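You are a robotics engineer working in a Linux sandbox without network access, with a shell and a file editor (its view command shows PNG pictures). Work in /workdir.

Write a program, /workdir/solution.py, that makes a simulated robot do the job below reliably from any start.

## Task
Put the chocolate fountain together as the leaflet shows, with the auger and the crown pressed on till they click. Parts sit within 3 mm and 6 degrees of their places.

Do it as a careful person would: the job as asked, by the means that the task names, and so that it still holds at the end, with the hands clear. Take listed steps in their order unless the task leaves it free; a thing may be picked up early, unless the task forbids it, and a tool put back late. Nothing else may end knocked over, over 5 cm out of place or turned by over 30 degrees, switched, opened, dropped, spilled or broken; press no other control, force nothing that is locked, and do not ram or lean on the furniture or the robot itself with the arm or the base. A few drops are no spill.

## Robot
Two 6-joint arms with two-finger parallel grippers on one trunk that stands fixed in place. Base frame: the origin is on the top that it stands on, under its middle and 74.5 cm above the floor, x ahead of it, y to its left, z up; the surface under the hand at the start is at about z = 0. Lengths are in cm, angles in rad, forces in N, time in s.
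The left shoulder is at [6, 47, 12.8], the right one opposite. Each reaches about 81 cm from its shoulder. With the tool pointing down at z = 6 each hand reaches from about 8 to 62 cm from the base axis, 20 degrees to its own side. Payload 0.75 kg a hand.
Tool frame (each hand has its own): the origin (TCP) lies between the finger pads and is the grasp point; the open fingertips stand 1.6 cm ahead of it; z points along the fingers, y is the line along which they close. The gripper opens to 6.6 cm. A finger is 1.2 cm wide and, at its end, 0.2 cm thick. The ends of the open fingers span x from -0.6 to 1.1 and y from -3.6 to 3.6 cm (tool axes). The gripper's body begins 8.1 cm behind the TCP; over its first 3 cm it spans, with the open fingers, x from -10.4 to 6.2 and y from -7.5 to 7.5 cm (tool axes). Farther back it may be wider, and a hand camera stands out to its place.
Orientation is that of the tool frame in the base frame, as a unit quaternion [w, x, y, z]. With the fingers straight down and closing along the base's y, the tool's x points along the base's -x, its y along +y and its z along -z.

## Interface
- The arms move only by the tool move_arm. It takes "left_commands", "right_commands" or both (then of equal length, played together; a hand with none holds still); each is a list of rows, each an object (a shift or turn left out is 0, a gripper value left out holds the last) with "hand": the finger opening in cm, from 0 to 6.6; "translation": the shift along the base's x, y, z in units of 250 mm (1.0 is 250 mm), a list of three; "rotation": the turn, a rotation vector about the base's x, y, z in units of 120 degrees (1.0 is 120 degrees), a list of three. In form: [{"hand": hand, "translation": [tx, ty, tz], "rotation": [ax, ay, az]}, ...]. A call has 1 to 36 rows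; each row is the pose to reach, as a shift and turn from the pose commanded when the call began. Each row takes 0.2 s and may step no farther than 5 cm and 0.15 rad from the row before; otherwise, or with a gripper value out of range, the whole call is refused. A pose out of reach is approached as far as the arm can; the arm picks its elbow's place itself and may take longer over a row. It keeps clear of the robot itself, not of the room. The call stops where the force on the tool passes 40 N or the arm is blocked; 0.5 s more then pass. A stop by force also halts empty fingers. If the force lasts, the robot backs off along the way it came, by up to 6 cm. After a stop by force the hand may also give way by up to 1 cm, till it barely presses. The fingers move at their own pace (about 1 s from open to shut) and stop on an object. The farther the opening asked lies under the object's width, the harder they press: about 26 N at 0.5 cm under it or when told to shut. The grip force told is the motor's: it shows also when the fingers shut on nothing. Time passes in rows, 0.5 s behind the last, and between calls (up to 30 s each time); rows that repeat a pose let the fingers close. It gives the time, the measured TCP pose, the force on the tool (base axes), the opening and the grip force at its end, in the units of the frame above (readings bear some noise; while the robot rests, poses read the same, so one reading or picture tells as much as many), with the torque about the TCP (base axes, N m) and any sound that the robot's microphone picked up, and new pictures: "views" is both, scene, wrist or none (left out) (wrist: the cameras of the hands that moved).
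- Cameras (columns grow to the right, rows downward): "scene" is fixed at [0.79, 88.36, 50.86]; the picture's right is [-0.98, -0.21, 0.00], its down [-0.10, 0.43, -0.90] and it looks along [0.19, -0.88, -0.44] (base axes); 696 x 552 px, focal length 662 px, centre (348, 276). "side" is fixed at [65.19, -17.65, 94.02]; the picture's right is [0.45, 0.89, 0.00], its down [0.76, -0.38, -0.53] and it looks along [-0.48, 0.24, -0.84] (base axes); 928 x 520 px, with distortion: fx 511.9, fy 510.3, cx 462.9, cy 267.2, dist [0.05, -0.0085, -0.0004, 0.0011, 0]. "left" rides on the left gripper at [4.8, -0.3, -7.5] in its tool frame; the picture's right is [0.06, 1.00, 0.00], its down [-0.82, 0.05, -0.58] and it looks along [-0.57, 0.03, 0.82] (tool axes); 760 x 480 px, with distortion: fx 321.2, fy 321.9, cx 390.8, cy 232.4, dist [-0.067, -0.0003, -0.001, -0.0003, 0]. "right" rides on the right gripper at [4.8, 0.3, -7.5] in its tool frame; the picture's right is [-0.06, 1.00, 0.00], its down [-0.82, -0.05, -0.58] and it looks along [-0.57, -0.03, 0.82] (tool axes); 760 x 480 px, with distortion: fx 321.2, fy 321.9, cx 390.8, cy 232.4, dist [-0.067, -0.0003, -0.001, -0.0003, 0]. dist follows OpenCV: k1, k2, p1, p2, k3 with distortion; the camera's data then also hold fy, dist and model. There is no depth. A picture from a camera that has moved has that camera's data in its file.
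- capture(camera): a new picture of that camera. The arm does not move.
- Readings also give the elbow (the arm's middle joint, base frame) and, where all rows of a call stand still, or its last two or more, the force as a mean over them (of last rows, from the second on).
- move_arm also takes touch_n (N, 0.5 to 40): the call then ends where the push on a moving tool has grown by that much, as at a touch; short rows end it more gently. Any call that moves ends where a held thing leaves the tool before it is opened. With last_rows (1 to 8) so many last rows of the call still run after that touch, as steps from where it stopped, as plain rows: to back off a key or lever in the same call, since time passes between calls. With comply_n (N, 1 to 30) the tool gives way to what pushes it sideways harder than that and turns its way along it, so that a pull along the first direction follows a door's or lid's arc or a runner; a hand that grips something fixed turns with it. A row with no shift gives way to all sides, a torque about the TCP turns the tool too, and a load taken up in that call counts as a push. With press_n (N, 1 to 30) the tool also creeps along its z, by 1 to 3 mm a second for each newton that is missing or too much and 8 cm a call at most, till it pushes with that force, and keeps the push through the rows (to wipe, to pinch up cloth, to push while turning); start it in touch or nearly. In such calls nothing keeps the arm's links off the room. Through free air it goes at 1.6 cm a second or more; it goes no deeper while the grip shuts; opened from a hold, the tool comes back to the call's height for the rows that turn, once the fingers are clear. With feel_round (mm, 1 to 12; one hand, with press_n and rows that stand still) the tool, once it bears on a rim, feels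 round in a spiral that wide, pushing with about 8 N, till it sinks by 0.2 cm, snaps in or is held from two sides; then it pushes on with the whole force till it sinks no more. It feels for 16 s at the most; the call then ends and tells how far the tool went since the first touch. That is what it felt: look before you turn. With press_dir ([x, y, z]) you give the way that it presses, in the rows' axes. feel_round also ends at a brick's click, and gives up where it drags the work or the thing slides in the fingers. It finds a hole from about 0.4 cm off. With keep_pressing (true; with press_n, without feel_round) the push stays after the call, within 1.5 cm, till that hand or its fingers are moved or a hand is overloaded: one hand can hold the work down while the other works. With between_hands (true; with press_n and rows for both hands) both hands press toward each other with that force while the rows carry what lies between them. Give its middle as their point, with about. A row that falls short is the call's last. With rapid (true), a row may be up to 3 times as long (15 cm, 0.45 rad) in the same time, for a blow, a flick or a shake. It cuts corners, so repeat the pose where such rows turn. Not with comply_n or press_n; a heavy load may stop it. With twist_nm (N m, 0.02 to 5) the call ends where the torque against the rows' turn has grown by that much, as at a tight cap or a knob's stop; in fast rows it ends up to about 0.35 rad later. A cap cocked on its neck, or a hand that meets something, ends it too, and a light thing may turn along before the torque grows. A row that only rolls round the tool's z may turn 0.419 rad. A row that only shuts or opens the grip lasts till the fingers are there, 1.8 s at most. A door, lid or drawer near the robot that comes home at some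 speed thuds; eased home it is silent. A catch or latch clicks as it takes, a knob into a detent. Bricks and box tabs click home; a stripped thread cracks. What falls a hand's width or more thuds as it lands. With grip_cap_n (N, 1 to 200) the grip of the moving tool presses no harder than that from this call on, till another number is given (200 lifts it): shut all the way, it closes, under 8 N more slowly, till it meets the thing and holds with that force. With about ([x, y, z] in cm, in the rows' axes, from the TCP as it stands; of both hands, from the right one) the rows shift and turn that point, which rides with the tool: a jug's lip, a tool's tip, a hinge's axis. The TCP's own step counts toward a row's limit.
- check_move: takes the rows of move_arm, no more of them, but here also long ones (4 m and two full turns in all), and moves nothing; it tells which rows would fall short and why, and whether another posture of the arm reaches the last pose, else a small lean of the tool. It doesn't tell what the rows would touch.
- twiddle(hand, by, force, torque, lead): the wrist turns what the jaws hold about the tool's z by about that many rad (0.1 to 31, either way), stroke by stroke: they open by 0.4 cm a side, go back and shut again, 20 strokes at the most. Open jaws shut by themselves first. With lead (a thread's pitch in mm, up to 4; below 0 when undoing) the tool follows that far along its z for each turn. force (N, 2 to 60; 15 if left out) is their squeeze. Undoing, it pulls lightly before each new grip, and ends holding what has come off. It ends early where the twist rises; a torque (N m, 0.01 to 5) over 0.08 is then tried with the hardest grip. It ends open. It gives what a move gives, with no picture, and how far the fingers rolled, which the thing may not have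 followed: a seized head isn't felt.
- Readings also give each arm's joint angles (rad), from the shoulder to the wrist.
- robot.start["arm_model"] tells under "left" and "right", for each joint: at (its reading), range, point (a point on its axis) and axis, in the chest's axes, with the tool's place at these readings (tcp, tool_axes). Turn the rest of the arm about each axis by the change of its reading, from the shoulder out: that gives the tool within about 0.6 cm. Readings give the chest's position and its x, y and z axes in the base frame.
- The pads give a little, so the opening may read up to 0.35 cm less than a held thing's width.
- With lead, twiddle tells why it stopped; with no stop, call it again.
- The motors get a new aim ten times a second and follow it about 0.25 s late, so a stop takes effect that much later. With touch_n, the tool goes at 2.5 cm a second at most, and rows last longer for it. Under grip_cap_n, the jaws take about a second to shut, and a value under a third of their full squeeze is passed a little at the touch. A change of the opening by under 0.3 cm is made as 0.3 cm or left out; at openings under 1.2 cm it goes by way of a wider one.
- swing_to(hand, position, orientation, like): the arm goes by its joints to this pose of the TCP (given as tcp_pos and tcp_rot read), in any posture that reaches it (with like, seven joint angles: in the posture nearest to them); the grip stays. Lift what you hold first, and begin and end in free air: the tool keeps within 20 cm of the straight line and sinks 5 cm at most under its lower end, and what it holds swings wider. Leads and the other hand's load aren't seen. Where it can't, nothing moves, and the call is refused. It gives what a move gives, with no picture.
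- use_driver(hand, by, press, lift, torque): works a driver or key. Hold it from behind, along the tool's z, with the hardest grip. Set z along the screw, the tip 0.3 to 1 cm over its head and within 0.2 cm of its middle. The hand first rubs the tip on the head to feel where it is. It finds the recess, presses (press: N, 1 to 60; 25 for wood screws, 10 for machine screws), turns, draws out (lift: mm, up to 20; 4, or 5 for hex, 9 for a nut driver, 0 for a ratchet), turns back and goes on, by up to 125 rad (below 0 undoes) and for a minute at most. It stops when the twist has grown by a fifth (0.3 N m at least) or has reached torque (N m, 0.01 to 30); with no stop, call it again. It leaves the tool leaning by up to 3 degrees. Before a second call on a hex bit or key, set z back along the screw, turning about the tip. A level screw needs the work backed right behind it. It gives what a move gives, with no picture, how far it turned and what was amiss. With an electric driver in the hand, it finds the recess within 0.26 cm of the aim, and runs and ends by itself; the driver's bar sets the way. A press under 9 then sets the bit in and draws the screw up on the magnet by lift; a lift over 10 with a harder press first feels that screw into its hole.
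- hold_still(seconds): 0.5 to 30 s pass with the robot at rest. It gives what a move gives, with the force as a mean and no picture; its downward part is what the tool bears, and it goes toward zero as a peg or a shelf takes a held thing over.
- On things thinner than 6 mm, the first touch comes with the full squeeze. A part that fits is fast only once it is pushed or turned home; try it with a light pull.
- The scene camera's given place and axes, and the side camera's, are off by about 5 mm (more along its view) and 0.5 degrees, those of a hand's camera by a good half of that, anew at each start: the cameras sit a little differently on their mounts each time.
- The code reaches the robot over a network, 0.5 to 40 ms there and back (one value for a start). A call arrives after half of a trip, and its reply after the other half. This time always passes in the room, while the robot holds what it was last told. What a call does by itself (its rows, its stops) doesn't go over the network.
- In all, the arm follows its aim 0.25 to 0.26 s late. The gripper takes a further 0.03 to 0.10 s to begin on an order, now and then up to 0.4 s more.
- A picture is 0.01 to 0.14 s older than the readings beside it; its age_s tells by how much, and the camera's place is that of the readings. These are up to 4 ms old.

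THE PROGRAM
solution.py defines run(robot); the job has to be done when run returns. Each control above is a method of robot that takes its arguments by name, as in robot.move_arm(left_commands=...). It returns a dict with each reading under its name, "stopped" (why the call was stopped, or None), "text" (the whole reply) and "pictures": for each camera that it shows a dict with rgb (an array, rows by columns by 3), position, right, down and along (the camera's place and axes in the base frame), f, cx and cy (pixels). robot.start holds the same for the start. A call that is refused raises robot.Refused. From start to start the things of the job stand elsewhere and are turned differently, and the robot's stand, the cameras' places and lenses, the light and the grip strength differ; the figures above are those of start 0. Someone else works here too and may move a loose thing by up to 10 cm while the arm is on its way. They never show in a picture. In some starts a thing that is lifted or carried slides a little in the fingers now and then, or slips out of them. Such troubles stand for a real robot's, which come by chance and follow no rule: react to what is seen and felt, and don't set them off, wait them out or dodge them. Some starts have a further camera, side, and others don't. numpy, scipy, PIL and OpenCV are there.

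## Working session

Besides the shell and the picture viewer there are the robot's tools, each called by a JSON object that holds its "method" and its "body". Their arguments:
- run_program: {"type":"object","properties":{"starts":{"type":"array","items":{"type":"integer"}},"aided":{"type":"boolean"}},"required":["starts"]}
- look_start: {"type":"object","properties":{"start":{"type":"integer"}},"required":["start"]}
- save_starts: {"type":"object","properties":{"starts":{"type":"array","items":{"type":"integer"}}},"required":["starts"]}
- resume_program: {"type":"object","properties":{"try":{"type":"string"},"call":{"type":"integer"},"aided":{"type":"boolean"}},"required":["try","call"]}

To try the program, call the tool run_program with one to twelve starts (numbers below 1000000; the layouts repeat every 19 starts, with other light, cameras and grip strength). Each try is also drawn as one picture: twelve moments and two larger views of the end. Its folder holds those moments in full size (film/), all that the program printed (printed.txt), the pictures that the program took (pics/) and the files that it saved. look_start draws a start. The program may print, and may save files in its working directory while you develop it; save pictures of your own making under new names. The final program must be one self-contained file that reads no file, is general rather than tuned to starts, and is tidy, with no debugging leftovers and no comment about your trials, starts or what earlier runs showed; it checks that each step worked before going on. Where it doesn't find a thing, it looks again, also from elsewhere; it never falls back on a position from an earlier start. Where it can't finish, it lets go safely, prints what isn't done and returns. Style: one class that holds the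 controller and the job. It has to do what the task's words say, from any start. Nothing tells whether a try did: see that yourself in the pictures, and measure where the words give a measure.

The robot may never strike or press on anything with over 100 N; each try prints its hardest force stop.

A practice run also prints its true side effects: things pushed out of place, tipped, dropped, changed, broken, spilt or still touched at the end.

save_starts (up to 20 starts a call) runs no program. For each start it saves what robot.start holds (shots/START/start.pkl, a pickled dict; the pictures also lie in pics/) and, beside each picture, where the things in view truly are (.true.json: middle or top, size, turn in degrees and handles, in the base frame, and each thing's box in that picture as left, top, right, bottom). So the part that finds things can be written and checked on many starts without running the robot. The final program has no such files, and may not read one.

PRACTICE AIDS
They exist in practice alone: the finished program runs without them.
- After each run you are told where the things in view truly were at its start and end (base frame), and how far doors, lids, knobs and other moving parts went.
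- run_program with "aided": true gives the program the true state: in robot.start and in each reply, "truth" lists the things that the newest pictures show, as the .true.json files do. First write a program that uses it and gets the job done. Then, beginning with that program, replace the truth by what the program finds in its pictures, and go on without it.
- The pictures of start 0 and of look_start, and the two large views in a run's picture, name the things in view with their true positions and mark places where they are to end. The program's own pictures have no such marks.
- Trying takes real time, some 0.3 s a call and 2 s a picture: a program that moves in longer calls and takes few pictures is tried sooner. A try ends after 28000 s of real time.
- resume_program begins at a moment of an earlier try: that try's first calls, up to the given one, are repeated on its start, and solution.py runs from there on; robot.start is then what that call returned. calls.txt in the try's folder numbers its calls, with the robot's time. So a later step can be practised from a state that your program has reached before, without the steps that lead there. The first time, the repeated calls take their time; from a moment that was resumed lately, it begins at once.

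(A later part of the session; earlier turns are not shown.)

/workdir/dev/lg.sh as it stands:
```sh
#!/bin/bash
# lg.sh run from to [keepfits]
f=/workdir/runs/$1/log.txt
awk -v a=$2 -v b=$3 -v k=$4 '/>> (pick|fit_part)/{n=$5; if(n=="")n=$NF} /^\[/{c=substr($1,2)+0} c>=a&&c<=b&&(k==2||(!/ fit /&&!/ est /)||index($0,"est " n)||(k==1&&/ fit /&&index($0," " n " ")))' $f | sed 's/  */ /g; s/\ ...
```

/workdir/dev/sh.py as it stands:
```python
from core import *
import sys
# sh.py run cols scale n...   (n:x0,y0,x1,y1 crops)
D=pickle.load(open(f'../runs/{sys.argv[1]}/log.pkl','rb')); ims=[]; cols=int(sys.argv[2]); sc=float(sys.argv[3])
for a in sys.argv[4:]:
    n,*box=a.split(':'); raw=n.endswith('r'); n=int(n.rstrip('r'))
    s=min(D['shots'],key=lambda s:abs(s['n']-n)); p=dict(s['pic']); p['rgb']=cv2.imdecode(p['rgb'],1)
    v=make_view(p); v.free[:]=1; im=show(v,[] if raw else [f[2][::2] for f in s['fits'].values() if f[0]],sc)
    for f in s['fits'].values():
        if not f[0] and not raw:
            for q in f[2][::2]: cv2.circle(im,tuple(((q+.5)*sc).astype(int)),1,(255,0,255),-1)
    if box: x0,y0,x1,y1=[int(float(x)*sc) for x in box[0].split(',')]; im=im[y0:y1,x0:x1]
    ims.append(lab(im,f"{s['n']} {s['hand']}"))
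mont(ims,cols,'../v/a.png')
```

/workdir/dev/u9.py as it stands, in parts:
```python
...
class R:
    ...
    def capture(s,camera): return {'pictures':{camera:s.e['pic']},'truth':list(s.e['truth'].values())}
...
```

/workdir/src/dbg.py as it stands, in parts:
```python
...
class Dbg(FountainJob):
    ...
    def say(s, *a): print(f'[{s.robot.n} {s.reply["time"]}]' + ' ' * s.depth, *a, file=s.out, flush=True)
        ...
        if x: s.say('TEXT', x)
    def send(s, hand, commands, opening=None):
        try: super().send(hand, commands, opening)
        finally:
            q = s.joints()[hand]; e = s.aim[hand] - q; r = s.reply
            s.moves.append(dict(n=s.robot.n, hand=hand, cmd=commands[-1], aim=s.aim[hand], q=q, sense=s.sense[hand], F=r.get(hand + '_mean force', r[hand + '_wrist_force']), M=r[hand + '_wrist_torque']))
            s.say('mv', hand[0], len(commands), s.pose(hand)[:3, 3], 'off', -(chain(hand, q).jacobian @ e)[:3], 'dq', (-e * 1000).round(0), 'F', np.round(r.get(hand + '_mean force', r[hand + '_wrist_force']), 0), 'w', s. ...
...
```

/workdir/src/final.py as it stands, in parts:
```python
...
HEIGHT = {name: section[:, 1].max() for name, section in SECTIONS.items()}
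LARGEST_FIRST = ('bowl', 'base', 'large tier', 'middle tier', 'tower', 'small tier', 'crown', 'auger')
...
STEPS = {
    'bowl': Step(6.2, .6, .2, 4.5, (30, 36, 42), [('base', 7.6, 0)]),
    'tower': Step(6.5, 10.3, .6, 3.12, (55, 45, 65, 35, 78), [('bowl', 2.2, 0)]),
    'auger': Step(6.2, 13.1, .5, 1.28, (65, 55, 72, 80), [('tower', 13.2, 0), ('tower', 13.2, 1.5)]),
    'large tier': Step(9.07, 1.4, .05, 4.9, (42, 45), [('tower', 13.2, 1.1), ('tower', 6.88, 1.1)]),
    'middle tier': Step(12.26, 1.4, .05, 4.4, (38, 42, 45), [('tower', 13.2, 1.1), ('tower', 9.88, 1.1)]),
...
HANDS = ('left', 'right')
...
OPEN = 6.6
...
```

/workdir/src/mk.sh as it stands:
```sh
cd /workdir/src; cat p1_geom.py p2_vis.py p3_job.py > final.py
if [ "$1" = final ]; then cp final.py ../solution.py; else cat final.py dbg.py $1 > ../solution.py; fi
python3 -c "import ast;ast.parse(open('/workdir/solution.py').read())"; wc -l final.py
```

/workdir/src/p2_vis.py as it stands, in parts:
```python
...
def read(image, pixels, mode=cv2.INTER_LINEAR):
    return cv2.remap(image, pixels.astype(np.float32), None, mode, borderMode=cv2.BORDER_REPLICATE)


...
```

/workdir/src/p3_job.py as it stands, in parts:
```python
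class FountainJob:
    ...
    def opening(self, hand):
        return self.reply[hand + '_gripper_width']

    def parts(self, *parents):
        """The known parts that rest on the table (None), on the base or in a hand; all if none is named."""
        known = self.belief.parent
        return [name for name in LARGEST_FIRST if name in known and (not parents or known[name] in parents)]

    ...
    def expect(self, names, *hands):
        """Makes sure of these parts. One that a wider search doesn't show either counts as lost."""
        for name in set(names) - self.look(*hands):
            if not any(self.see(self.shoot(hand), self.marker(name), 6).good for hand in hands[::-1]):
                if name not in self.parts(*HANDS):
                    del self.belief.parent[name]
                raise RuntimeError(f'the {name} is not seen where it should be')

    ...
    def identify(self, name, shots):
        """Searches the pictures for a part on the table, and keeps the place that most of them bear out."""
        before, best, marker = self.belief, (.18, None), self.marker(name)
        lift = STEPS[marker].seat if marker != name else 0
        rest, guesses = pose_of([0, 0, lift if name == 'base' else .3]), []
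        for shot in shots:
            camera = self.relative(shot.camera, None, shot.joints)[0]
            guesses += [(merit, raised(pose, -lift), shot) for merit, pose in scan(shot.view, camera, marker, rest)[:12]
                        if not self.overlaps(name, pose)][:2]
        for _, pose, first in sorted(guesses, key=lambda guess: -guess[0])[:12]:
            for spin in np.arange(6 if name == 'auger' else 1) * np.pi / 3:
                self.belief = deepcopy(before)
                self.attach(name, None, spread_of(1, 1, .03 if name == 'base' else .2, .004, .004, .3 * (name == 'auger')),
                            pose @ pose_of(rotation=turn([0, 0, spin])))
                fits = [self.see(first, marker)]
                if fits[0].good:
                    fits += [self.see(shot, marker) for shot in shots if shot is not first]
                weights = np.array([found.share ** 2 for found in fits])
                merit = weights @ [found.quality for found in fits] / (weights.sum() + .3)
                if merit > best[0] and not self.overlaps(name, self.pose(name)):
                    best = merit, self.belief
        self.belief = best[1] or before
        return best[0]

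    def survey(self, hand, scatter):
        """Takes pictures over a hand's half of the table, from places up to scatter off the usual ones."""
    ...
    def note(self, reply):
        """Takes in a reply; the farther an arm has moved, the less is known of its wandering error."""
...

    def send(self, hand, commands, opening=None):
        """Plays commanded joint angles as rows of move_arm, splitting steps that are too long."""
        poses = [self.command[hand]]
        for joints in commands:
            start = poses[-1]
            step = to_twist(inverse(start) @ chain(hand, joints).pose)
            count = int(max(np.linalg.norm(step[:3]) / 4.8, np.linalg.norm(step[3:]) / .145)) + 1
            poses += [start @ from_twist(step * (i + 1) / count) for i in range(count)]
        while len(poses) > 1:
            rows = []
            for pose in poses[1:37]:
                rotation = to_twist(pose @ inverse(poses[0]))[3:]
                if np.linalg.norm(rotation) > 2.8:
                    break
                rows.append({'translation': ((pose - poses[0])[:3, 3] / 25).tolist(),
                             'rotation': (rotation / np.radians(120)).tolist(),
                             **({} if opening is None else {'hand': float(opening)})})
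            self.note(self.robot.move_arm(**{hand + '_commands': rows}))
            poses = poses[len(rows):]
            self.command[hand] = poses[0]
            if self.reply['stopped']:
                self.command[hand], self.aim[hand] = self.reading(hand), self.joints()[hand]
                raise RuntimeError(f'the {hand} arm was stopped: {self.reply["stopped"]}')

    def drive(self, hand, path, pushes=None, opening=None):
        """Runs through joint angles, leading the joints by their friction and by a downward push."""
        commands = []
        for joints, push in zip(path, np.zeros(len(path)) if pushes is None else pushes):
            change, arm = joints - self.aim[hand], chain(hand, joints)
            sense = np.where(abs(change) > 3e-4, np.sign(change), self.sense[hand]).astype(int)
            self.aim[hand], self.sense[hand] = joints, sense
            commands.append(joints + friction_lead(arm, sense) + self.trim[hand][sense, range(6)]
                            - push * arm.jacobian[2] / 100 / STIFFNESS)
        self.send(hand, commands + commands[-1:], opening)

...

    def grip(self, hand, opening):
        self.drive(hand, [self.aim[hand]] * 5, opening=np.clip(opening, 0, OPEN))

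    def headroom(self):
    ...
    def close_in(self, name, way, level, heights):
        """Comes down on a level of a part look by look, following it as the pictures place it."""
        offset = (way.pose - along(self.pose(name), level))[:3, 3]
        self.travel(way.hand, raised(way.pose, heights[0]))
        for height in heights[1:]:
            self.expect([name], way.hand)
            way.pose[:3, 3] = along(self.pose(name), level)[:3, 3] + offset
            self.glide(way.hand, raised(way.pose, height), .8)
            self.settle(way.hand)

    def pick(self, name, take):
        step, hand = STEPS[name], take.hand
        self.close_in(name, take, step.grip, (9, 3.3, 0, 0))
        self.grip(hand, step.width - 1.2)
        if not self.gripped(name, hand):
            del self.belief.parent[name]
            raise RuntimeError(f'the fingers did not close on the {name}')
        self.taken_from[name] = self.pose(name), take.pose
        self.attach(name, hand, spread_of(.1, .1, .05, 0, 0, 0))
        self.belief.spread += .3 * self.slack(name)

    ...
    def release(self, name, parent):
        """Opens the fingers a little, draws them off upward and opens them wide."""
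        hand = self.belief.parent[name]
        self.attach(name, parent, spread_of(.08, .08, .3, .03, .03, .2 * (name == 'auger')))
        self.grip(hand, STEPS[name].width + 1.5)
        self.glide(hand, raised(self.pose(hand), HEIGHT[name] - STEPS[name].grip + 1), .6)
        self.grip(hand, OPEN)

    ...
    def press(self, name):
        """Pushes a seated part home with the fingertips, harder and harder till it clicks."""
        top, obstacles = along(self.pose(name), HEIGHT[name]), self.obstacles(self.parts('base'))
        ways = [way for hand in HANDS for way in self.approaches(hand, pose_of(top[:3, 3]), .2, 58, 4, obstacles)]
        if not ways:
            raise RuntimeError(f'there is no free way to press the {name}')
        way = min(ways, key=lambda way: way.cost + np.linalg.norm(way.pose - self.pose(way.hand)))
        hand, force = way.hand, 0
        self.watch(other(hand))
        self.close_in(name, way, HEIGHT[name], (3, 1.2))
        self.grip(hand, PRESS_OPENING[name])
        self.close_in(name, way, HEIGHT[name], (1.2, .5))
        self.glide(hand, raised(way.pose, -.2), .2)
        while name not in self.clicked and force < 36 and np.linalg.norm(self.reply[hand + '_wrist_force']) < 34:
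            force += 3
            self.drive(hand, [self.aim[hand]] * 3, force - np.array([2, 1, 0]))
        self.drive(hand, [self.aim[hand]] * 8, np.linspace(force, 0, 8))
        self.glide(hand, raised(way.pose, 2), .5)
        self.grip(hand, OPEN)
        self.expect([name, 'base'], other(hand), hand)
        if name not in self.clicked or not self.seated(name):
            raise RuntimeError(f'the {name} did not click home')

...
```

```bash
cd /workdir/dev; ./lg.sh 010_start11 122 139 1; echo; ./lg.sh 010_start1 100 160 1 | grep -v " fit l" | cut -c1-150; python3 sh.py 010_start11 2 0.8 125 129 133 136
```

```text
[122 213.5] fit l tower q 0.33 sh 1.00 n 317 [-0 -0.01 0.05 0.18 -0.18 -0 ] 
[122 213.5] est tower [27.02 4.26 6.38] tilt [0.3 -0.4] ERR [0.25 -0.29 -0.12] true z 6.5 tilt 0 base
[122 213.5] >> fit_part auger
[122 213.5] >> pick auger
[125 231.9] mv l 66 [23.43 20.34 23.14] off [-0.1 0.2 -0.21] dq [1 -6 6 14 1 -12] F [0 -0 4] w 6.6 0.0
[126 231.9] fit l auger q 0.34 sh 1.00 n 112 [0.06 -0.07 -0 -0.08 -0.2 -1.49] 
[126 231.9] est auger [23.84 19.32 0.38] tilt [-0 -0.2] ERR [0.34 -0.2 -0.02] true z 0.4 tilt 0 
[127 234.2] mv l 8 [23.29 20.14 17.52] off [-0.23 0.07 -0.12] dq [-1 -4 5 7 4 1] F [-1 -1 3] w 6.6 0.0
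[128 235.2] mv l 2 [23.55 20.1 17.54] off [0.03 0.03 -0.1 ] dq [5 4 0 -0 6 3] F [-5 3 -2] w 6.6 0.1
[129 235.2] fit l auger q 0.36 sh 1.00 n 159 [-0.02 -0.01 0.03 0.05 -0.09 -1.91] 
[129 235.2] est auger [23.85 19.32 0.38] tilt [-0 -0.2] ERR [0.35 -0.2 -0.02] true z 0.4 tilt 0 
[130 236.9] mv l 5 [23.46 20.04 14.28] off [-0.07 -0.03 -0.06] dq [-9 -2 -2 8 -14 -17] F [1 -2 4] w 6.6 0.0
[131 236.9] fit l auger q 0.39 sh 1.00 n 204 [-0 -0 0.02 0.22 -0.19 -4.44] 
[131 236.9] est auger [23.85 19.33 0.37] tilt [-0 -0.2] ERR [0.35 -0.19 -0.03] true z 0.4 tilt 0 
[132 238.0] mv l 2 [23.44 20.1 14.04] off [-0.1 0.01 -0.29] dq [-4 5 2 -1 -3 -6] F [-1 0 0] w 6.6 0.0
[133 238.9] mv l 2 [23.61 19.95 14.72] off [0.07 -0.14 0.37] dq [-1 -5 -9 19 -3 -22] F [-1 -1 -5] w 6.6 0.1
[134 239.8] mv l 2 [23.78 20.09 14.63] off [0.24 -0.01 0.3 ] dq [1 -4 -4 -10 -5 7] F [1 -1 3] w 6.6 0.0
[135 240.7] mv l 2 [23.24 20.03 14.19] off [-0.3 -0.06 -0.15] dq [-6 0 3 7 2 -8] F [-0 2 1] w 6.6 0.1
[136 241.7] mv l 2 [23.49 20.12 14.14] off [-0.05 0.03 -0.19] dq [-5 2 4 -13 -5 11] F [-3 4 1] w 6.6 0.1
[137 244.2] mv l 6 [23.67 20.1 14.29] off [0.13 0 -0.04] dq [3 5 -0 -11 2 11] F [-2 1 1] w 0.16 32.9
[137 244.2] RAISE pick the fingers did not close on the auger
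[137 244.2] >> recover
[138 246.7] mv l 6 [23.7 20.11 14.28] off [0.16 0.01 -0.05] dq [1 4 -1 -14 -2 17] F [-2 2 1] w 6.58 0.0

[100 217.2] est tower [25.59 -7.01 6.37] tilt [0 -0.1] ERR [-0.01 0.07 -0.13] true z 6.5 tilt 0 base
[100 217.2] >> fit_part auger
[100 217.2] >> pick auger
[103 236.0] mv l 67 [22.28 11.98 23.19] off [0.02 -0.02 -0.03] dq [1 2 -2 5 2 -4] F [0 -1 4] w 6.6 0.1
[104 236.0] est auger [22.3 11.2 0.33] tilt [0.2 0.1] ERR [0.02 0.01 -0.07] true z 0.4 tilt 0 
[105 238.6] mv l 9 [22.15 12.11 17.56] off [-0.05 0.03 0 ] dq [3 -0 0 7 7 -1] F [1 0 3] w 6.6 0.1
[106 238.6] est auger [22.28 11.2 0.32] tilt [0.2 0.1] ERR [-0 0.01 -0.08] true z 0.4 tilt 0 
[107 240.6] mv l 6 [21.97 11.96 14.28] off [-0.21 -0.11 0.01] dq [-6 0 -1 3 -0 1] F [0 -1 3] w 6.6 0.1
[108 241.5] mv l 2 [22.09 12.03 14.25] off [-0.09 -0.04 -0.02] dq [-2 1 -1 5 1 -7] F [1 -1 1] w 6.6 0.0
[109 241.5] est auger [22.26 11.2 0.32] tilt [0.2 0.1] ERR [-0.02 0.01 -0.08] true z 0.4 tilt 0 
[110 242.7] mv l 2 [22.16 12.2 14.32] off [0.02 0.12 0.04] dq [1 -5 4 -6 -1 10] F [6 -6 -2] w 6.6 0.1
[111 243.6] mv l 2 [22.08 12.13 14.26] off [-0.08 0.05 -0.03] dq [-1 -4 -0 15 -6 -10] F [-3 7 -0] w 6.6 0.0
[112 246.2] mv l 6 [22.04 12.01 14.25] off [-0.12 -0.07 -0.04] dq [-8 -3 -4 12 -16 -12] F [-3 4 1] w 1.15 29.8
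[112 246.2] >> carry auger
[113 248.0] mv l 6 [21.98 12.13 17.24] off [-0.07 0.13 -0.01] dq [2 -5 2 15 -0 -8] F [2 -1 -6] w 1.15 30.4
[114 248.0] est auger [22.18 11.35 3.39] tilt [-0.2 0 ] ERR [-0.05 0.05 -0.01] true z 3.4 tilt 1 left
[115 254.0] mv l 26 [25.52 -6.02 35.13] off [-0.05 0.13 0.07] dq [-2 -5 3 12 -1 -17] F [7 -10 4] w 1.15 30.3
[116 254.0] fit r auger q 0.18 sh 0.27 n 46 [-0.11 -0.22 -0.06 -0.85 0.53 0.47] 
[117 254.0] est auger [25.37 -7 21.26] tilt [0.6 0.9] ERR [-0.05 0.13 -0.14] true z 21.4 tilt 1 left
[117 254.0] >> thread auger ('tower', 13.2, 0)
[117 254.0] >> line_up auger ('tower', 13.2, 0)
[118 255.8] mv l 4 [25.65 -6.13 33.84] off [0.16 0.04 -0.13] dq [2 2 -3 12 4 -0] F [2 1 3] w 1.15 30.3
[119 256.7] mv l 2 [25.49 -6.19 33.76] off [-0 -0.02 -0.21] dq [-1 3 -1 7 4 -6] F [6 -11 4] w 1.15 30.0
[120 256.7] fit r auger q 0.16 sh 0.37 n 60 [-0.41 -0.29 -0.01 -1.13 1.63 0.05] BAD
[121 256.7] est auger [25.49 -6.89 19.9 ] tilt [0.2 -0.5] ERR [0.01 0.15 -0.1 ] true z 20.0 tilt 1 left
[122 258.2] mv l 2 [25.53 -6.16 33.73] off [0.03 0.03 -0.22] dq [-1 -1 7 3 -5 -6] F [5 -8 2] w 1.15 30.0
[123 259.1] mv l 2 [25.36 -6.12 33.81] off [-0.14 0.07 -0.13] dq [-1 -3 6 -2 1 2] F [-0 -1 -4] w 1.15 29.9
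[124 260.1] mv l 2 [25.42 -6.16 34.12] off [-0.08 0.03 0.17] dq [-1 -1 -5 7 6 6] F [-4 6 -2] w 1.15 30.3
[125 261.0] mv l 2 [25.59 -6.23 33.86] off [0.09 -0.04 -0.08] dq [2 2 0 -4 -1 -7] F [-0 -0 4] w 1.15 30.1
[126 262.0] mv l 2 [25.58 -6.07 33.72] off [0.08 0.12 -0.23] dq [1 -3 11 3 -6 3] F [7 -11 3] w 1.15 29.8
[127 262.0] fit r auger q 0.22 sh 0.37 n 60 [-0.34 -0.26 0.02 -1.11 1.4 -0.14] 
[128 262.0] est auger [25.66 -6.79 19.92] tilt [-0.2 -0.2] ERR [-0.06 0.18 -0.08] true z 20.0 tilt 1 left
[129 263.4] mv l 2 [25.59 -6.11 34.06] off [0.09 0.11 0.15] dq [1 -3 -2 9 3 -2] F [-5 9 -5] w 1.15 30.2
[130 264.3] mv l 2 [25.52 -6.19 33.84] off [0.01 0.03 -0.06] dq [2 0 1 -3 3 -1] F [0 -1 4] w 1.15 30.7
[131 264.3] fit r auger q 0.17 sh 0.37 n 61 [-0.26 -0.16 -0.06 -0.83 1.18 0.36] BAD
[132 264.3] est auger [25.47 -6.99 20 ] tilt [0.4 -0 ] ERR [-0.08 0.11 -0.1 ] true z 20.1 tilt 0 left
[133 266.7] mv l 7 [25.47 -6.26 32.36] off [-0.04 -0.03 -0.06] dq [-2 1 -0 5 -1 -4] F [0 -1 4] w 1.15 29.7
[134 266.7] fit r auger q 0.15 sh 0.48 n 74 [-0.51 -0.26 -0.12 -1.33 2.3 0.84] BAD
[135 266.7] est auger [25.54 -7.02 18.52] tilt [-0.1 -0.1] ERR [-0.08 0.16 -0.08] true z 18.5 tilt 1 left
[135 266.7] >> thread auger ('tower', 13.2, 1.5)
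[135 266.7] >> line_up auger ('tower', 13.2, 1.5)
[136 268.2] mv l 2 [25.43 -6.21 32.31] off [-0.07 0.01 -0.11] dq [-0 0 2 -0 3 -1] F [5 -9 2] w 1.15 30.2
[137 268.2] fit r auger q 0.16 sh 0.48 n 75 [-0.33 -0.22 -0.13 -0.89 1.41 1.01] BAD
[138 268.2] est auger [25.41 -6.97 18.46] tilt [0.2 -0.2] ERR [-0.06 0.21 -0.04] true z 18.5 tilt 1 left
[139 269.6] mv l 2 [25.49 -6.25 32.37] off [-0 -0.03 -0.06] dq [-2 0 1 7 -4 -9] F [-5 8 -4] w 1.15 29.4
[140 269.6] fit r auger q 0.17 sh 0.48 n 74 [-0.34 -0.23 -0.11 -1.28 1.74 0.94] 
[141 269.6] est auger [25.53 -7 18.46] tilt [0.1 -0.3] ERR [-0.06 0.17 -0.14] true z 18.6 tilt 1 left
[142 272.0] mv l 7 [25.59 -6.22 30.96] off [0.1 -0.02 -0 ] dq [-1 2 -6 19 2 -20] F [1 -0 4] w 1.15 30.2
[143 272.0] fit r auger q 0.16 sh 0.54 n 80 [-0.3 -0.23 0.01 -1.08 1.46 -0.05] BAD
[144 272.0] est auger [25.62 -6.98 17.08] tilt [0.1 -0.2] ERR [-0.06 0.09 -0.12] true z 17.2 tilt 1 left
[144 272.0] >> lower auger
[145 278.5] mv l 27 [25.49 -6.27 20.63] off [-0.01 -0.03 -0.01] dq [1 2 -3 7 4 -5] F [1 -1 4] w 1.15 30.1
[147 278.5] est auger [25.63 -7.27 6.78] tilt [-0.2 0.8] ERR [-0.09 0.04 -0.02] true z 6.8 tilt 0 left
[147 278.5] >> release auger base
[148 281.0] mv l 6 [25.76 -6.21 20.63] off [0.21 -0 -0.02] dq [4 3 -2 -10 2 10] F [0 -0 3] w 2.76 0.1
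[149 283.0] mv l 7 [25.9 -6.22 23.65] off [0.15 0 -0.06] dq [2 1 3 -17 -5 17] F [1 -1 -5] w 2.76 0.0
[150 285.1] mv l 6 [25.87 -6.24 23.82] off [0.12 -0.01 0.1 ] dq [2 1 -4 5 2 -9] F [0 -1 -5] w 6.55 0.0
[151 285.1] fit r auger q 0.19 sh 1.00 n 27 [0.06 -0.02 -0.41 -0 0.48 0.01] 
[152 285.1] est auger [25.58 -7.17 6.3 ] tilt [-0.3 1 ] ERR [-0.07 0.06 0 ] true z 6.3 tilt 0 base
[152 285.1] >> press auger
[153 288.6] mv l 11 [25.46 -5.87 25.47] off [0 0.02 -0.03] dq [-1 -0 -1 10 -0 -11] F [0 -0 4] w 6.55 0.0
[154 288.6] est auger [25.55 -7.16 6.31] tilt [-0.2 0.9] ERR [-0.08 0.06 0.01] true z 6.3 tilt 0 base
[155 290.2] mv l 4 [25.5 -5.87 23.67] off [0.04 0.01 -0.06] dq [-1 0 0 8 -3 -10] F [0 -2 4] w 6.55 0.0
[156 292.8] mv l 6 [25.58 -5.86 23.53] off [0.12 0.01 -0.19] dq [1 2 5 -4 -8 2] F [1 -1 3] w 0.0 21.7
[158 292.8] RAISE press the auger is not seen where it should be
[158 292.8] >> recover
[159 295.6] mv l 6 [25.54 -5.8 23.44] off [0.08 0.05 -0.29] dq [2 2 5 -4 -3 4] F [0 0 3] w 6.6 0.1
```

View /workdir/v/a.png

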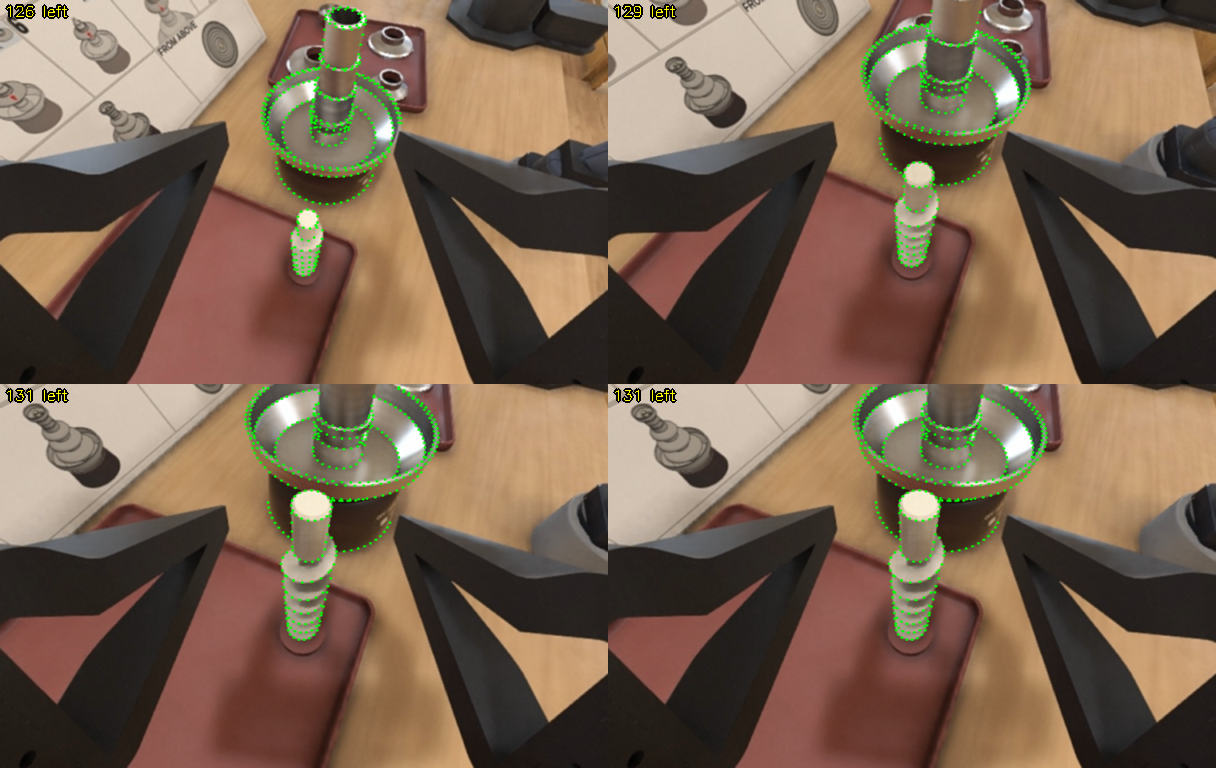

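```bash
cd /workdir; sed -n 135,139p runs/010_start11/calls.txt | cut -c1-900; cat > solution.py <<'E'
def run(robot):
    def t(r):
        for x in r.get('truth') or []:
            if x['name']=='auger': print(x['centre'],x['tilt'],x['yaw'],end=' ')
        print(r['left_gripper_width'],r['left_gripper_force'],r['left_tcp_pos'])
    t(robot.move_arm(left_commands=[{}],views='wrist'))
    for w in (3,2,1.5,1.2,.8,.08):
        t(robot.move_arm(left_commands=[{'hand':w}]*3,views='wrist'))
E
```

```text
135 240.7 s move_arm
136 241.7 s move_arm
137 244.2 s move_arm
138 246.7 s move_arm
139 254.4 s move_arm
```

{"method": "resume_program", "body": {"try": "010_start11", "call": 136, "aided": true}}

```text
start 11: the program ran to its end; ended at 250 s after 7 calls; force stops 0; side effects: fountain auger is still touched; picture: runs/011_start11/film.png
truly, at the start (base frame, cm): chocolate fountain base middle [26.8, 4.4, 3.8], turned -102.0 degrees; fountain bowl middle [36.0, 28.5, 2.1], turned -90.0 degrees; fountain tower middle [10.2, 25.7, 6.6], turned -151.0 degrees; large tier middle [35.7, -14.3, 1.7], turned -79.0 degrees; middle tier middle [25.1, -26.6, 1.7], turned -79.0 degrees; small tier middle [22.4, -14.0, 1.7], turned -34.0 degrees; auger middle [23.5, 19.5, 8.0], turned -90.0 degrees; fountain crown middle [38.4, -28.2, 1.8], turned -169.0 degrees; parts tray middle [32.0, 26.5, 0.8], turned -90.0 degrees; parts tray middle [30.7, -19.9, 0.8], turned -79.0 degrees; leaflet middle [57.5, 3.0, 13.3], turned -90.0 degrees
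truly, at the end (base frame, cm): chocolate fountain base middle [26.8, 4.4, 3.8], turned -102.0 degrees; fountain bowl middle [26.9, 4.4, 7.9], turned -129.0 degrees; fountain tower middle [26.8, 4.5, 13.1], turned -159.0 degrees; large tier middle [35.7, -14.3, 1.7], turned -79.0 degrees; middle tier middle [25.1, -26.6, 1.7], turned -79.0 degrees; small tier middle [22.4, -14.0, 1.7], turned -34.0 degrees; auger middle [23.6, 19.6, 8.2], turned -87.0 degrees; fountain crown middle [38.4, -28.2, 1.8], turned -169.0 degrees; parts tray middle [32.0, 26.5, 0.8], turned -90.0 degrees; parts tray middle [30.7, -19.9, 0.8], turned -79.0 degrees; leaflet middle [57.5, 3.0, 13.3], turned -90.0 degrees
[23.5, 19.5, 8.0] 0 -90.0 6.6 0.0 [22.92, 19.94, 14.06]
[23.5, 19.5, 8.0] 0 -90.0 3.0 0.1 [23.1, 19.97, 14.11]
[23.5, 19.5, 8.0] 0 -90.0 1.99 0.1 [23.05, 19.95, 14.12]
[23.5, 19.5, 8.0] 0 -90.0 1.5 0.1 [23.06, 19.94, 14.13]
[23.6, 19.5, 8.0] 0 -90.0 1.26 2.2 [23.06, 19.94, 14.14]
[23.6, 19.5, 8.1] 0 -89.0 1.15 21.0 [23.04, 19.91, 14.25]
[23.6, 19.6, 8.2] 0 -87.0 1.15 20.5 [23.05, 19.91, 14.25]
```

```bash
cd /workdir; cat > solution.py <<'E'
def run(robot):
    def t(r):
        for x in r.get('truth') or []:
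            if x['name']=='auger': print(x['centre'],x['tilt'],x['yaw'],end=' ')
        print(r.get('left_gripper_width'),r.get('left_gripper_force'),r.get('left_tcp_pos'))
    t(robot.move_arm(left_commands=[{'hand':.08}]*6,views='wrist'))
    t(robot.capture(camera='right'))
E
```

```text
(no output)
```

{"method": "resume_program", "body": {"try": "010_start11", "call": 136, "aided": true}}

```text
start 11: the program ran to its end; ended at 244 s after 2 calls; force stops 0; side effects: fountain auger is still touched; picture: runs/012_start11/film.png
truly, at the start (base frame, cm): chocolate fountain base middle [26.8, 4.4, 3.8], turned -102.0 degrees; fountain bowl middle [36.0, 28.5, 2.1], turned -90.0 degrees; fountain tower middle [10.2, 25.7, 6.6], turned -151.0 degrees; large tier middle [35.7, -14.3, 1.7], turned -79.0 degrees; middle tier middle [25.1, -26.6, 1.7], turned -79.0 degrees; small tier middle [22.4, -14.0, 1.7], turned -34.0 degrees; auger middle [23.5, 19.5, 8.0], turned -90.0 degrees; fountain crown middle [38.4, -28.2, 1.8], turned -169.0 degrees; parts tray middle [32.0, 26.5, 0.8], turned -90.0 degrees; parts tray middle [30.7, -19.9, 0.8], turned -79.0 degrees; leaflet middle [57.5, 3.0, 13.3], turned -90.0 degrees
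truly, at the end (base frame, cm): chocolate fountain base middle [26.8, 4.4, 3.8], turned -102.0 degrees; fountain bowl middle [26.9, 4.4, 7.9], turned -129.0 degrees; fountain tower middle [26.8, 4.5, 13.1], turned -159.0 degrees; large tier middle [35.7, -14.3, 1.7], turned -79.0 degrees; middle tier middle [25.1, -26.6, 1.7], turned -79.0 degrees; small tier middle [22.4, -14.0, 1.7], turned -34.0 degrees; auger middle [22.6, 21.8, 7.8], turned -63.0 degrees; fountain crown middle [38.4, -28.2, 1.8], turned -169.0 degrees; parts tray middle [32.0, 26.5, 0.8], turned -90.0 degrees; parts tray middle [30.7, -19.9, 0.8], turned -79.0 degrees; leaflet middle [57.5, 3.0, 13.3], turned -90.0 degrees
[22.6, 21.8, 7.8] 21 -63.0 0.16 33.2 [23.08, 19.89, 14.22]
[22.6, 21.8, 7.8] 21 -63.0 None None None
```

```bash
cd /workdir/dev; ls ../runs/012_start11/pics ../runs/011_start11/pics | head -40; cat mont.py; python3 - <<'E'
import glob,cv2,numpy as np
a=sorted(glob.glob('../runs/012_start11/pics/*.png'))[-2:]+sorted(glob.glob('../runs/011_start11/pics/*.png'))[-4::3]
ims=[cv2.imread(f) for f in a]; print(a)
cv2.imwrite('../v/a.png',np.vstack([np.hstack(ims[:2]),np.hstack(ims[2:])]))
E
```

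```text
../runs/011_start11/pics:
160_left.json
160_left.png
161_left.json
161_left.png
162_left.json
162_left.png
163_left.json
163_left.png
165_left.json
165_left.png
166_left.json
166_left.png
167_left.json
167_left.png

../runs/012_start11/pics:
161_left.json
161_left.png
162_right.json
162_right.png
import sys,pickle,cv2,numpy as np
def mont(ims,cols,out,scale=1):
    h=max(i.shape[0] for i in ims); w=max(i.shape[1] for i in ims)
    ims=[cv2.copyMakeBorder(np.ascontiguousarray(i),0,h-i.shape[0],0,w-i.shape[1],cv2.BORDER_CONSTANT) for i in ims]
    while len(ims)%cols: ims.append(np.zeros_like(ims[0]))
    M=np.vstack([np.hstack(ims[i:i+cols]) for i in range(0,len(ims),cols)])
    if scale!=1: M=cv2.resize(M,None,fx=scale,fy=scale,interpolation=cv2.INTER_CUBIC if scale>1 else cv2.INTER_AREA)
    cv2.imwrite(out,M[...,::-1])
def lab(im,t):
    im=np.ascontiguousarray(im).copy(); cv2.putText(im,t,(4,16),0,.5,(0,0,0),3); cv2.putText(im,t,(4,16),0,.5,(255,255,0),1); return im
['../runs/012_start11/pics/161_left.png', '../runs/012_start11/pics/162_right.png', '../runs/011_start11/pics/163_left.png', '../runs/011_start11/pics/167_left.png']
```

View /workdir/v/a.png

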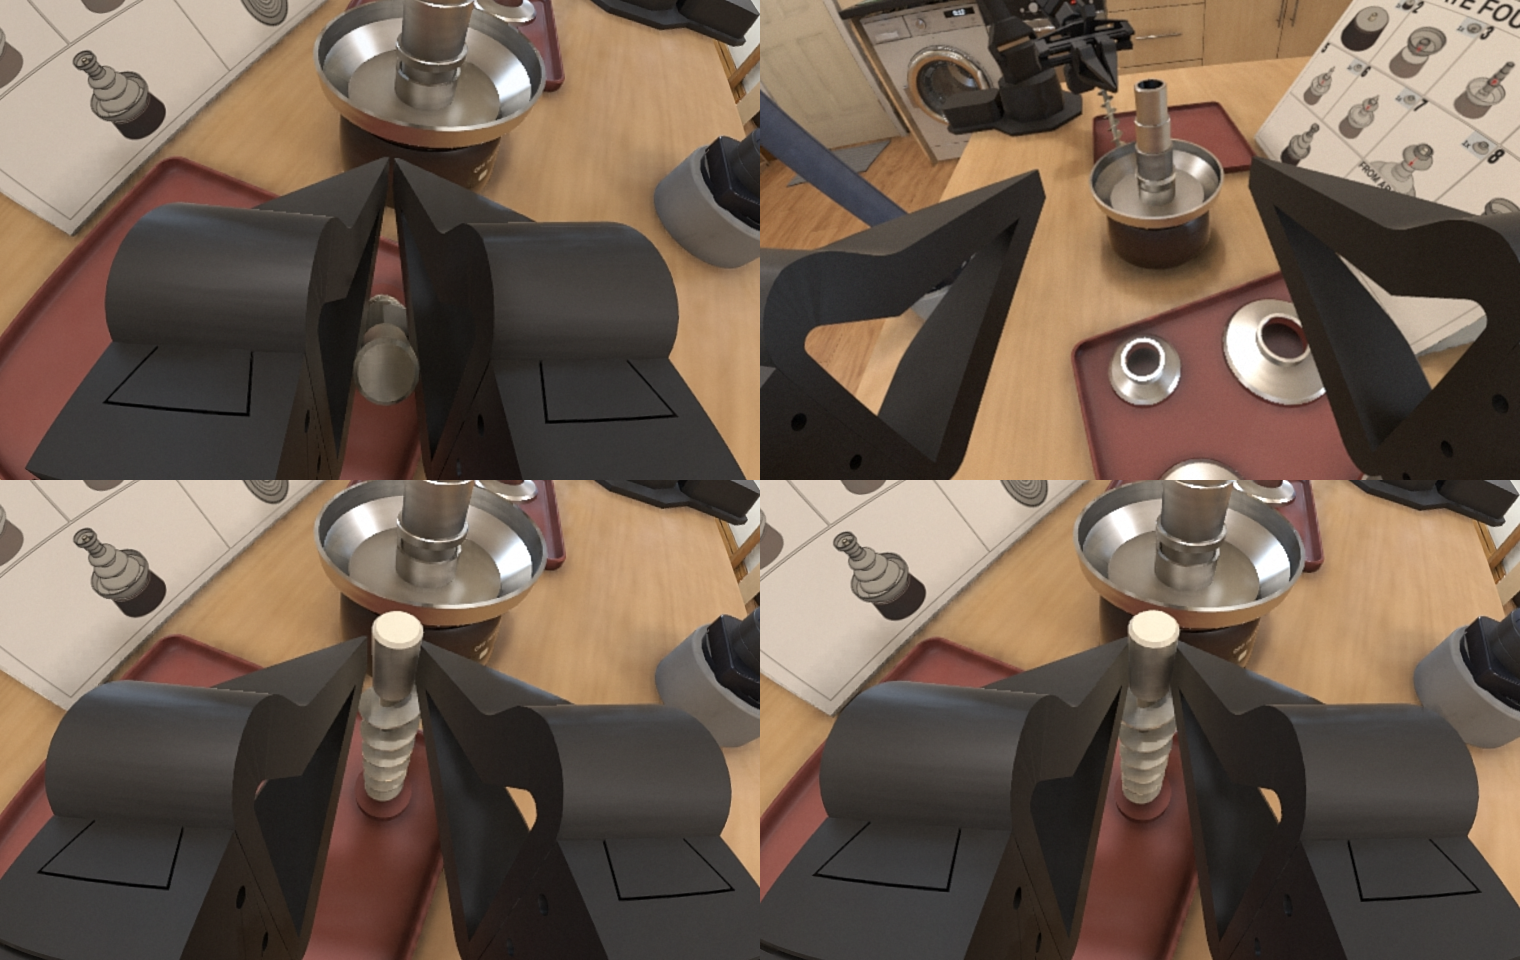

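```bash
cd /workdir/src; python3 - <<'E'
j=open('p3_job.py').read()
def rep(a,b):
    global j
    assert j.count(a)==1,(j.count(a),a); j=j.replace(a,b)
rep("def send(self, hand, commands, opening=None):","def send(self, hand, commands):")
rep(""".tolist(),
                             **({} if opening is None else {'hand': float(opening)})})""",".tolist()})")
rep("pushes=None, opening=None):","pushes=None):")
rep("commands + commands[-1:], opening)","commands + commands[-1:])")
rep('''    def grip(self, hand, opening):
        self.drive(hand, [self.aim[hand]] * 5, opening=np.clip(opening, 0, OPEN))
''','''    def grip(self, hand, *openings):
        """Moves the fingers from one opening to the next; in small steps they meet a thing gently."""
        rows = [{'hand': float(np.clip(opening, 0, OPEN))} for opening in np.repeat(openings, 2)]
        self.note(self.robot.move_arm(**{hand + '_commands': rows}))
''')
rep("self.grip(hand, step.width - 1.2)","self.grip(hand, *(step.width + np.array([1.5, .7, .25, -.2, -1.2])))")
rep("self.grip(hand, STEPS[name].width + 1.5)","self.grip(hand, *(STEPS[name].width + np.array([.3, 1.5])))")
rep('''            self.expect([name], way.hand)
''','''            self.expect([name], *(HANDS if name in ['base', *self.parts('base')] else [way.hand]))
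''')
rep("self.close_in(name, way, HEIGHT[name], (1.2, .5))","self.close_in('base', way, top[2, 3], (1.2, .5))")
rep('''        for _, pose, first in sorted(guesses, key=lambda guess: -guess[0])[:12]:
''','''        for _, pose, first in sorted(guesses, key=lambda guess: -guess[0])[:8]:
''')
open('p3_job.py','w').write(j)
d=open('dbg.py').read()
d=d.replace("def send(s, hand, commands, opening=None):\n        try: super().send(hand, commands, opening)","def grip(s, hand, *o):\n        super().grip(hand, *o); s.say('grip', hand[0], o[-1], s.opening(hand), s.reply[hand + '_gripper_force'])\n    def send(s, hand, commands):\n        try: super().send(hand, commands)")
open('dbg.py','w').write(d)
E
cat > x_stop.py <<'E'
# dev: stop at the first setback that loses a part
_f = Dbg.find
def _find(s):
    if s.robot.n > 40 and len(s.parts()) < 8 and getattr(s, 'nf', 0) >= 1: raise KeyboardInterrupt
    if s.robot.n > 40 and len(s.parts()) < 8:
        s.nf = 1; missing = [n for n in LARGEST_FIRST if n not in s.parts()]
        shots = [shot for hand in HANDS for shot in s.survey(hand, 0)]
        for n in missing: s.identify(n, shots)
        if len(s.parts()) < 8: raise ValueError('dev stop')
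        s.nf = 0
    _f(s)
Dbg.find = _find
E
sh mk.sh x_stop.py
```

```text
1022 final.py
```

{"method": "run_program", "body": {"starts": [1,11], "aided": true}}

```text
start 1: the program ran to its end; ended at 721 s after 421 calls; force stops 0; side effects: none; picture: runs/013_start1/film.png
truly, at the start (base frame, cm): chocolate fountain base middle [25.6, -7.1, 3.8], turned 28.0 degrees; fountain bowl middle [35.0, 19.9, 2.1], turned -91.0 degrees; fountain tower middle [22.7, 26.4, 7.0], turned -57.0 degrees; large tier middle [38.0, -26.0, 1.7], turned -90.0 degrees; middle tier middle [25.2, -36.0, 1.7], turned -90.0 degrees; small tier middle [24.5, -24.5, 1.7], turned -90.0 degrees; auger middle [22.3, 11.2, 8.0], turned -91.0 degrees; fountain crown middle [42.6, -37.2, 1.8], turned -132.0 degrees; parts tray middle [32.0, -30.5, 0.8], turned -90.0 degrees; parts tray middle [30.9, 18.0, 0.8], turned -91.0 degrees; leaflet middle [60.8, -13.0, 13.3], turned -90.0 degrees
truly, at the end (base frame, cm): chocolate fountain base middle [25.6, -7.1, 3.8], turned 28.0 degrees; fountain bowl middle [25.6, -7.1, 7.9], turned -99.0 degrees; fountain tower middle [25.7, -7.1, 13.1], turned -83.0 degrees; large tier middle [25.7, -7.1, 10.3], turned -73.0 degrees; middle tier middle [25.7, -7.0, 13.5], turned -41.0 degrees; small tier middle [25.7, -7.1, 16.5], turned -66.0 degrees; auger middle [25.6, -7.1, 13.8], turned -104.0 degrees; fountain crown middle [25.7, -7.1, 20.3], turned -65.0 degrees; parts tray middle [32.5, -30.5, 0.8], turned -89.0 degrees; parts tray middle [30.9, 18.0, 0.8], turned -91.0 degrees; leaflet middle [60.8, -13.0, 13.3], turned -90.0 degrees
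Setback: the crown has turned in the fingers
The fountain is put together.
calls 421 pics 166 time 720.9 cpu 97

start 11: the program ran to its end; ended at 694 s after 415 calls; force stops 0; side effects: none; picture: runs/013_start11/film.png
truly, at the start (base frame, cm): chocolate fountain base middle [26.8, 4.4, 3.8], turned -102.0 degrees; fountain bowl middle [36.0, 28.5, 2.1], turned -90.0 degrees; fountain tower middle [10.2, 25.7, 6.6], turned -151.0 degrees; large tier middle [35.7, -14.3, 1.7], turned -79.0 degrees; middle tier middle [25.1, -26.6, 1.7], turned -79.0 degrees; small tier middle [22.4, -14.0, 1.7], turned -34.0 degrees; auger middle [23.5, 19.5, 8.0], turned -90.0 degrees; fountain crown middle [38.4, -28.2, 1.8], turned -169.0 degrees; parts tray middle [32.0, 26.5, 0.8], turned -90.0 degrees; parts tray middle [30.7, -19.9, 0.8], turned -79.0 degrees; leaflet middle [57.5, 3.0, 13.3], turned -90.0 degrees
truly, at the end (base frame, cm): chocolate fountain base middle [26.8, 4.4, 3.8], turned -102.0 degrees; fountain bowl middle [26.8, 4.5, 7.9], turned -130.0 degrees; fountain tower middle [26.8, 4.5, 13.1], turned -166.0 degrees; large tier middle [26.8, 4.5, 10.3], turned -46.0 degrees; middle tier middle [26.9, 4.6, 13.5], turned -68.0 degrees; small tier middle [26.9, 4.5, 16.5], turned -43.0 degrees; auger middle [26.8, 4.4, 13.8], turned -99.0 degrees; fountain crown middle [26.8, 4.5, 20.3], turned -166.0 degrees; parts tray middle [32.0, 26.5, 0.8], turned -90.0 degrees; parts tray middle [30.7, -19.9, 0.8], turned -79.0 degrees
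Setback: the crown is not seen where it should be
The fountain is put together.
calls 415 pics 159 time 694.2 cpu 98
```

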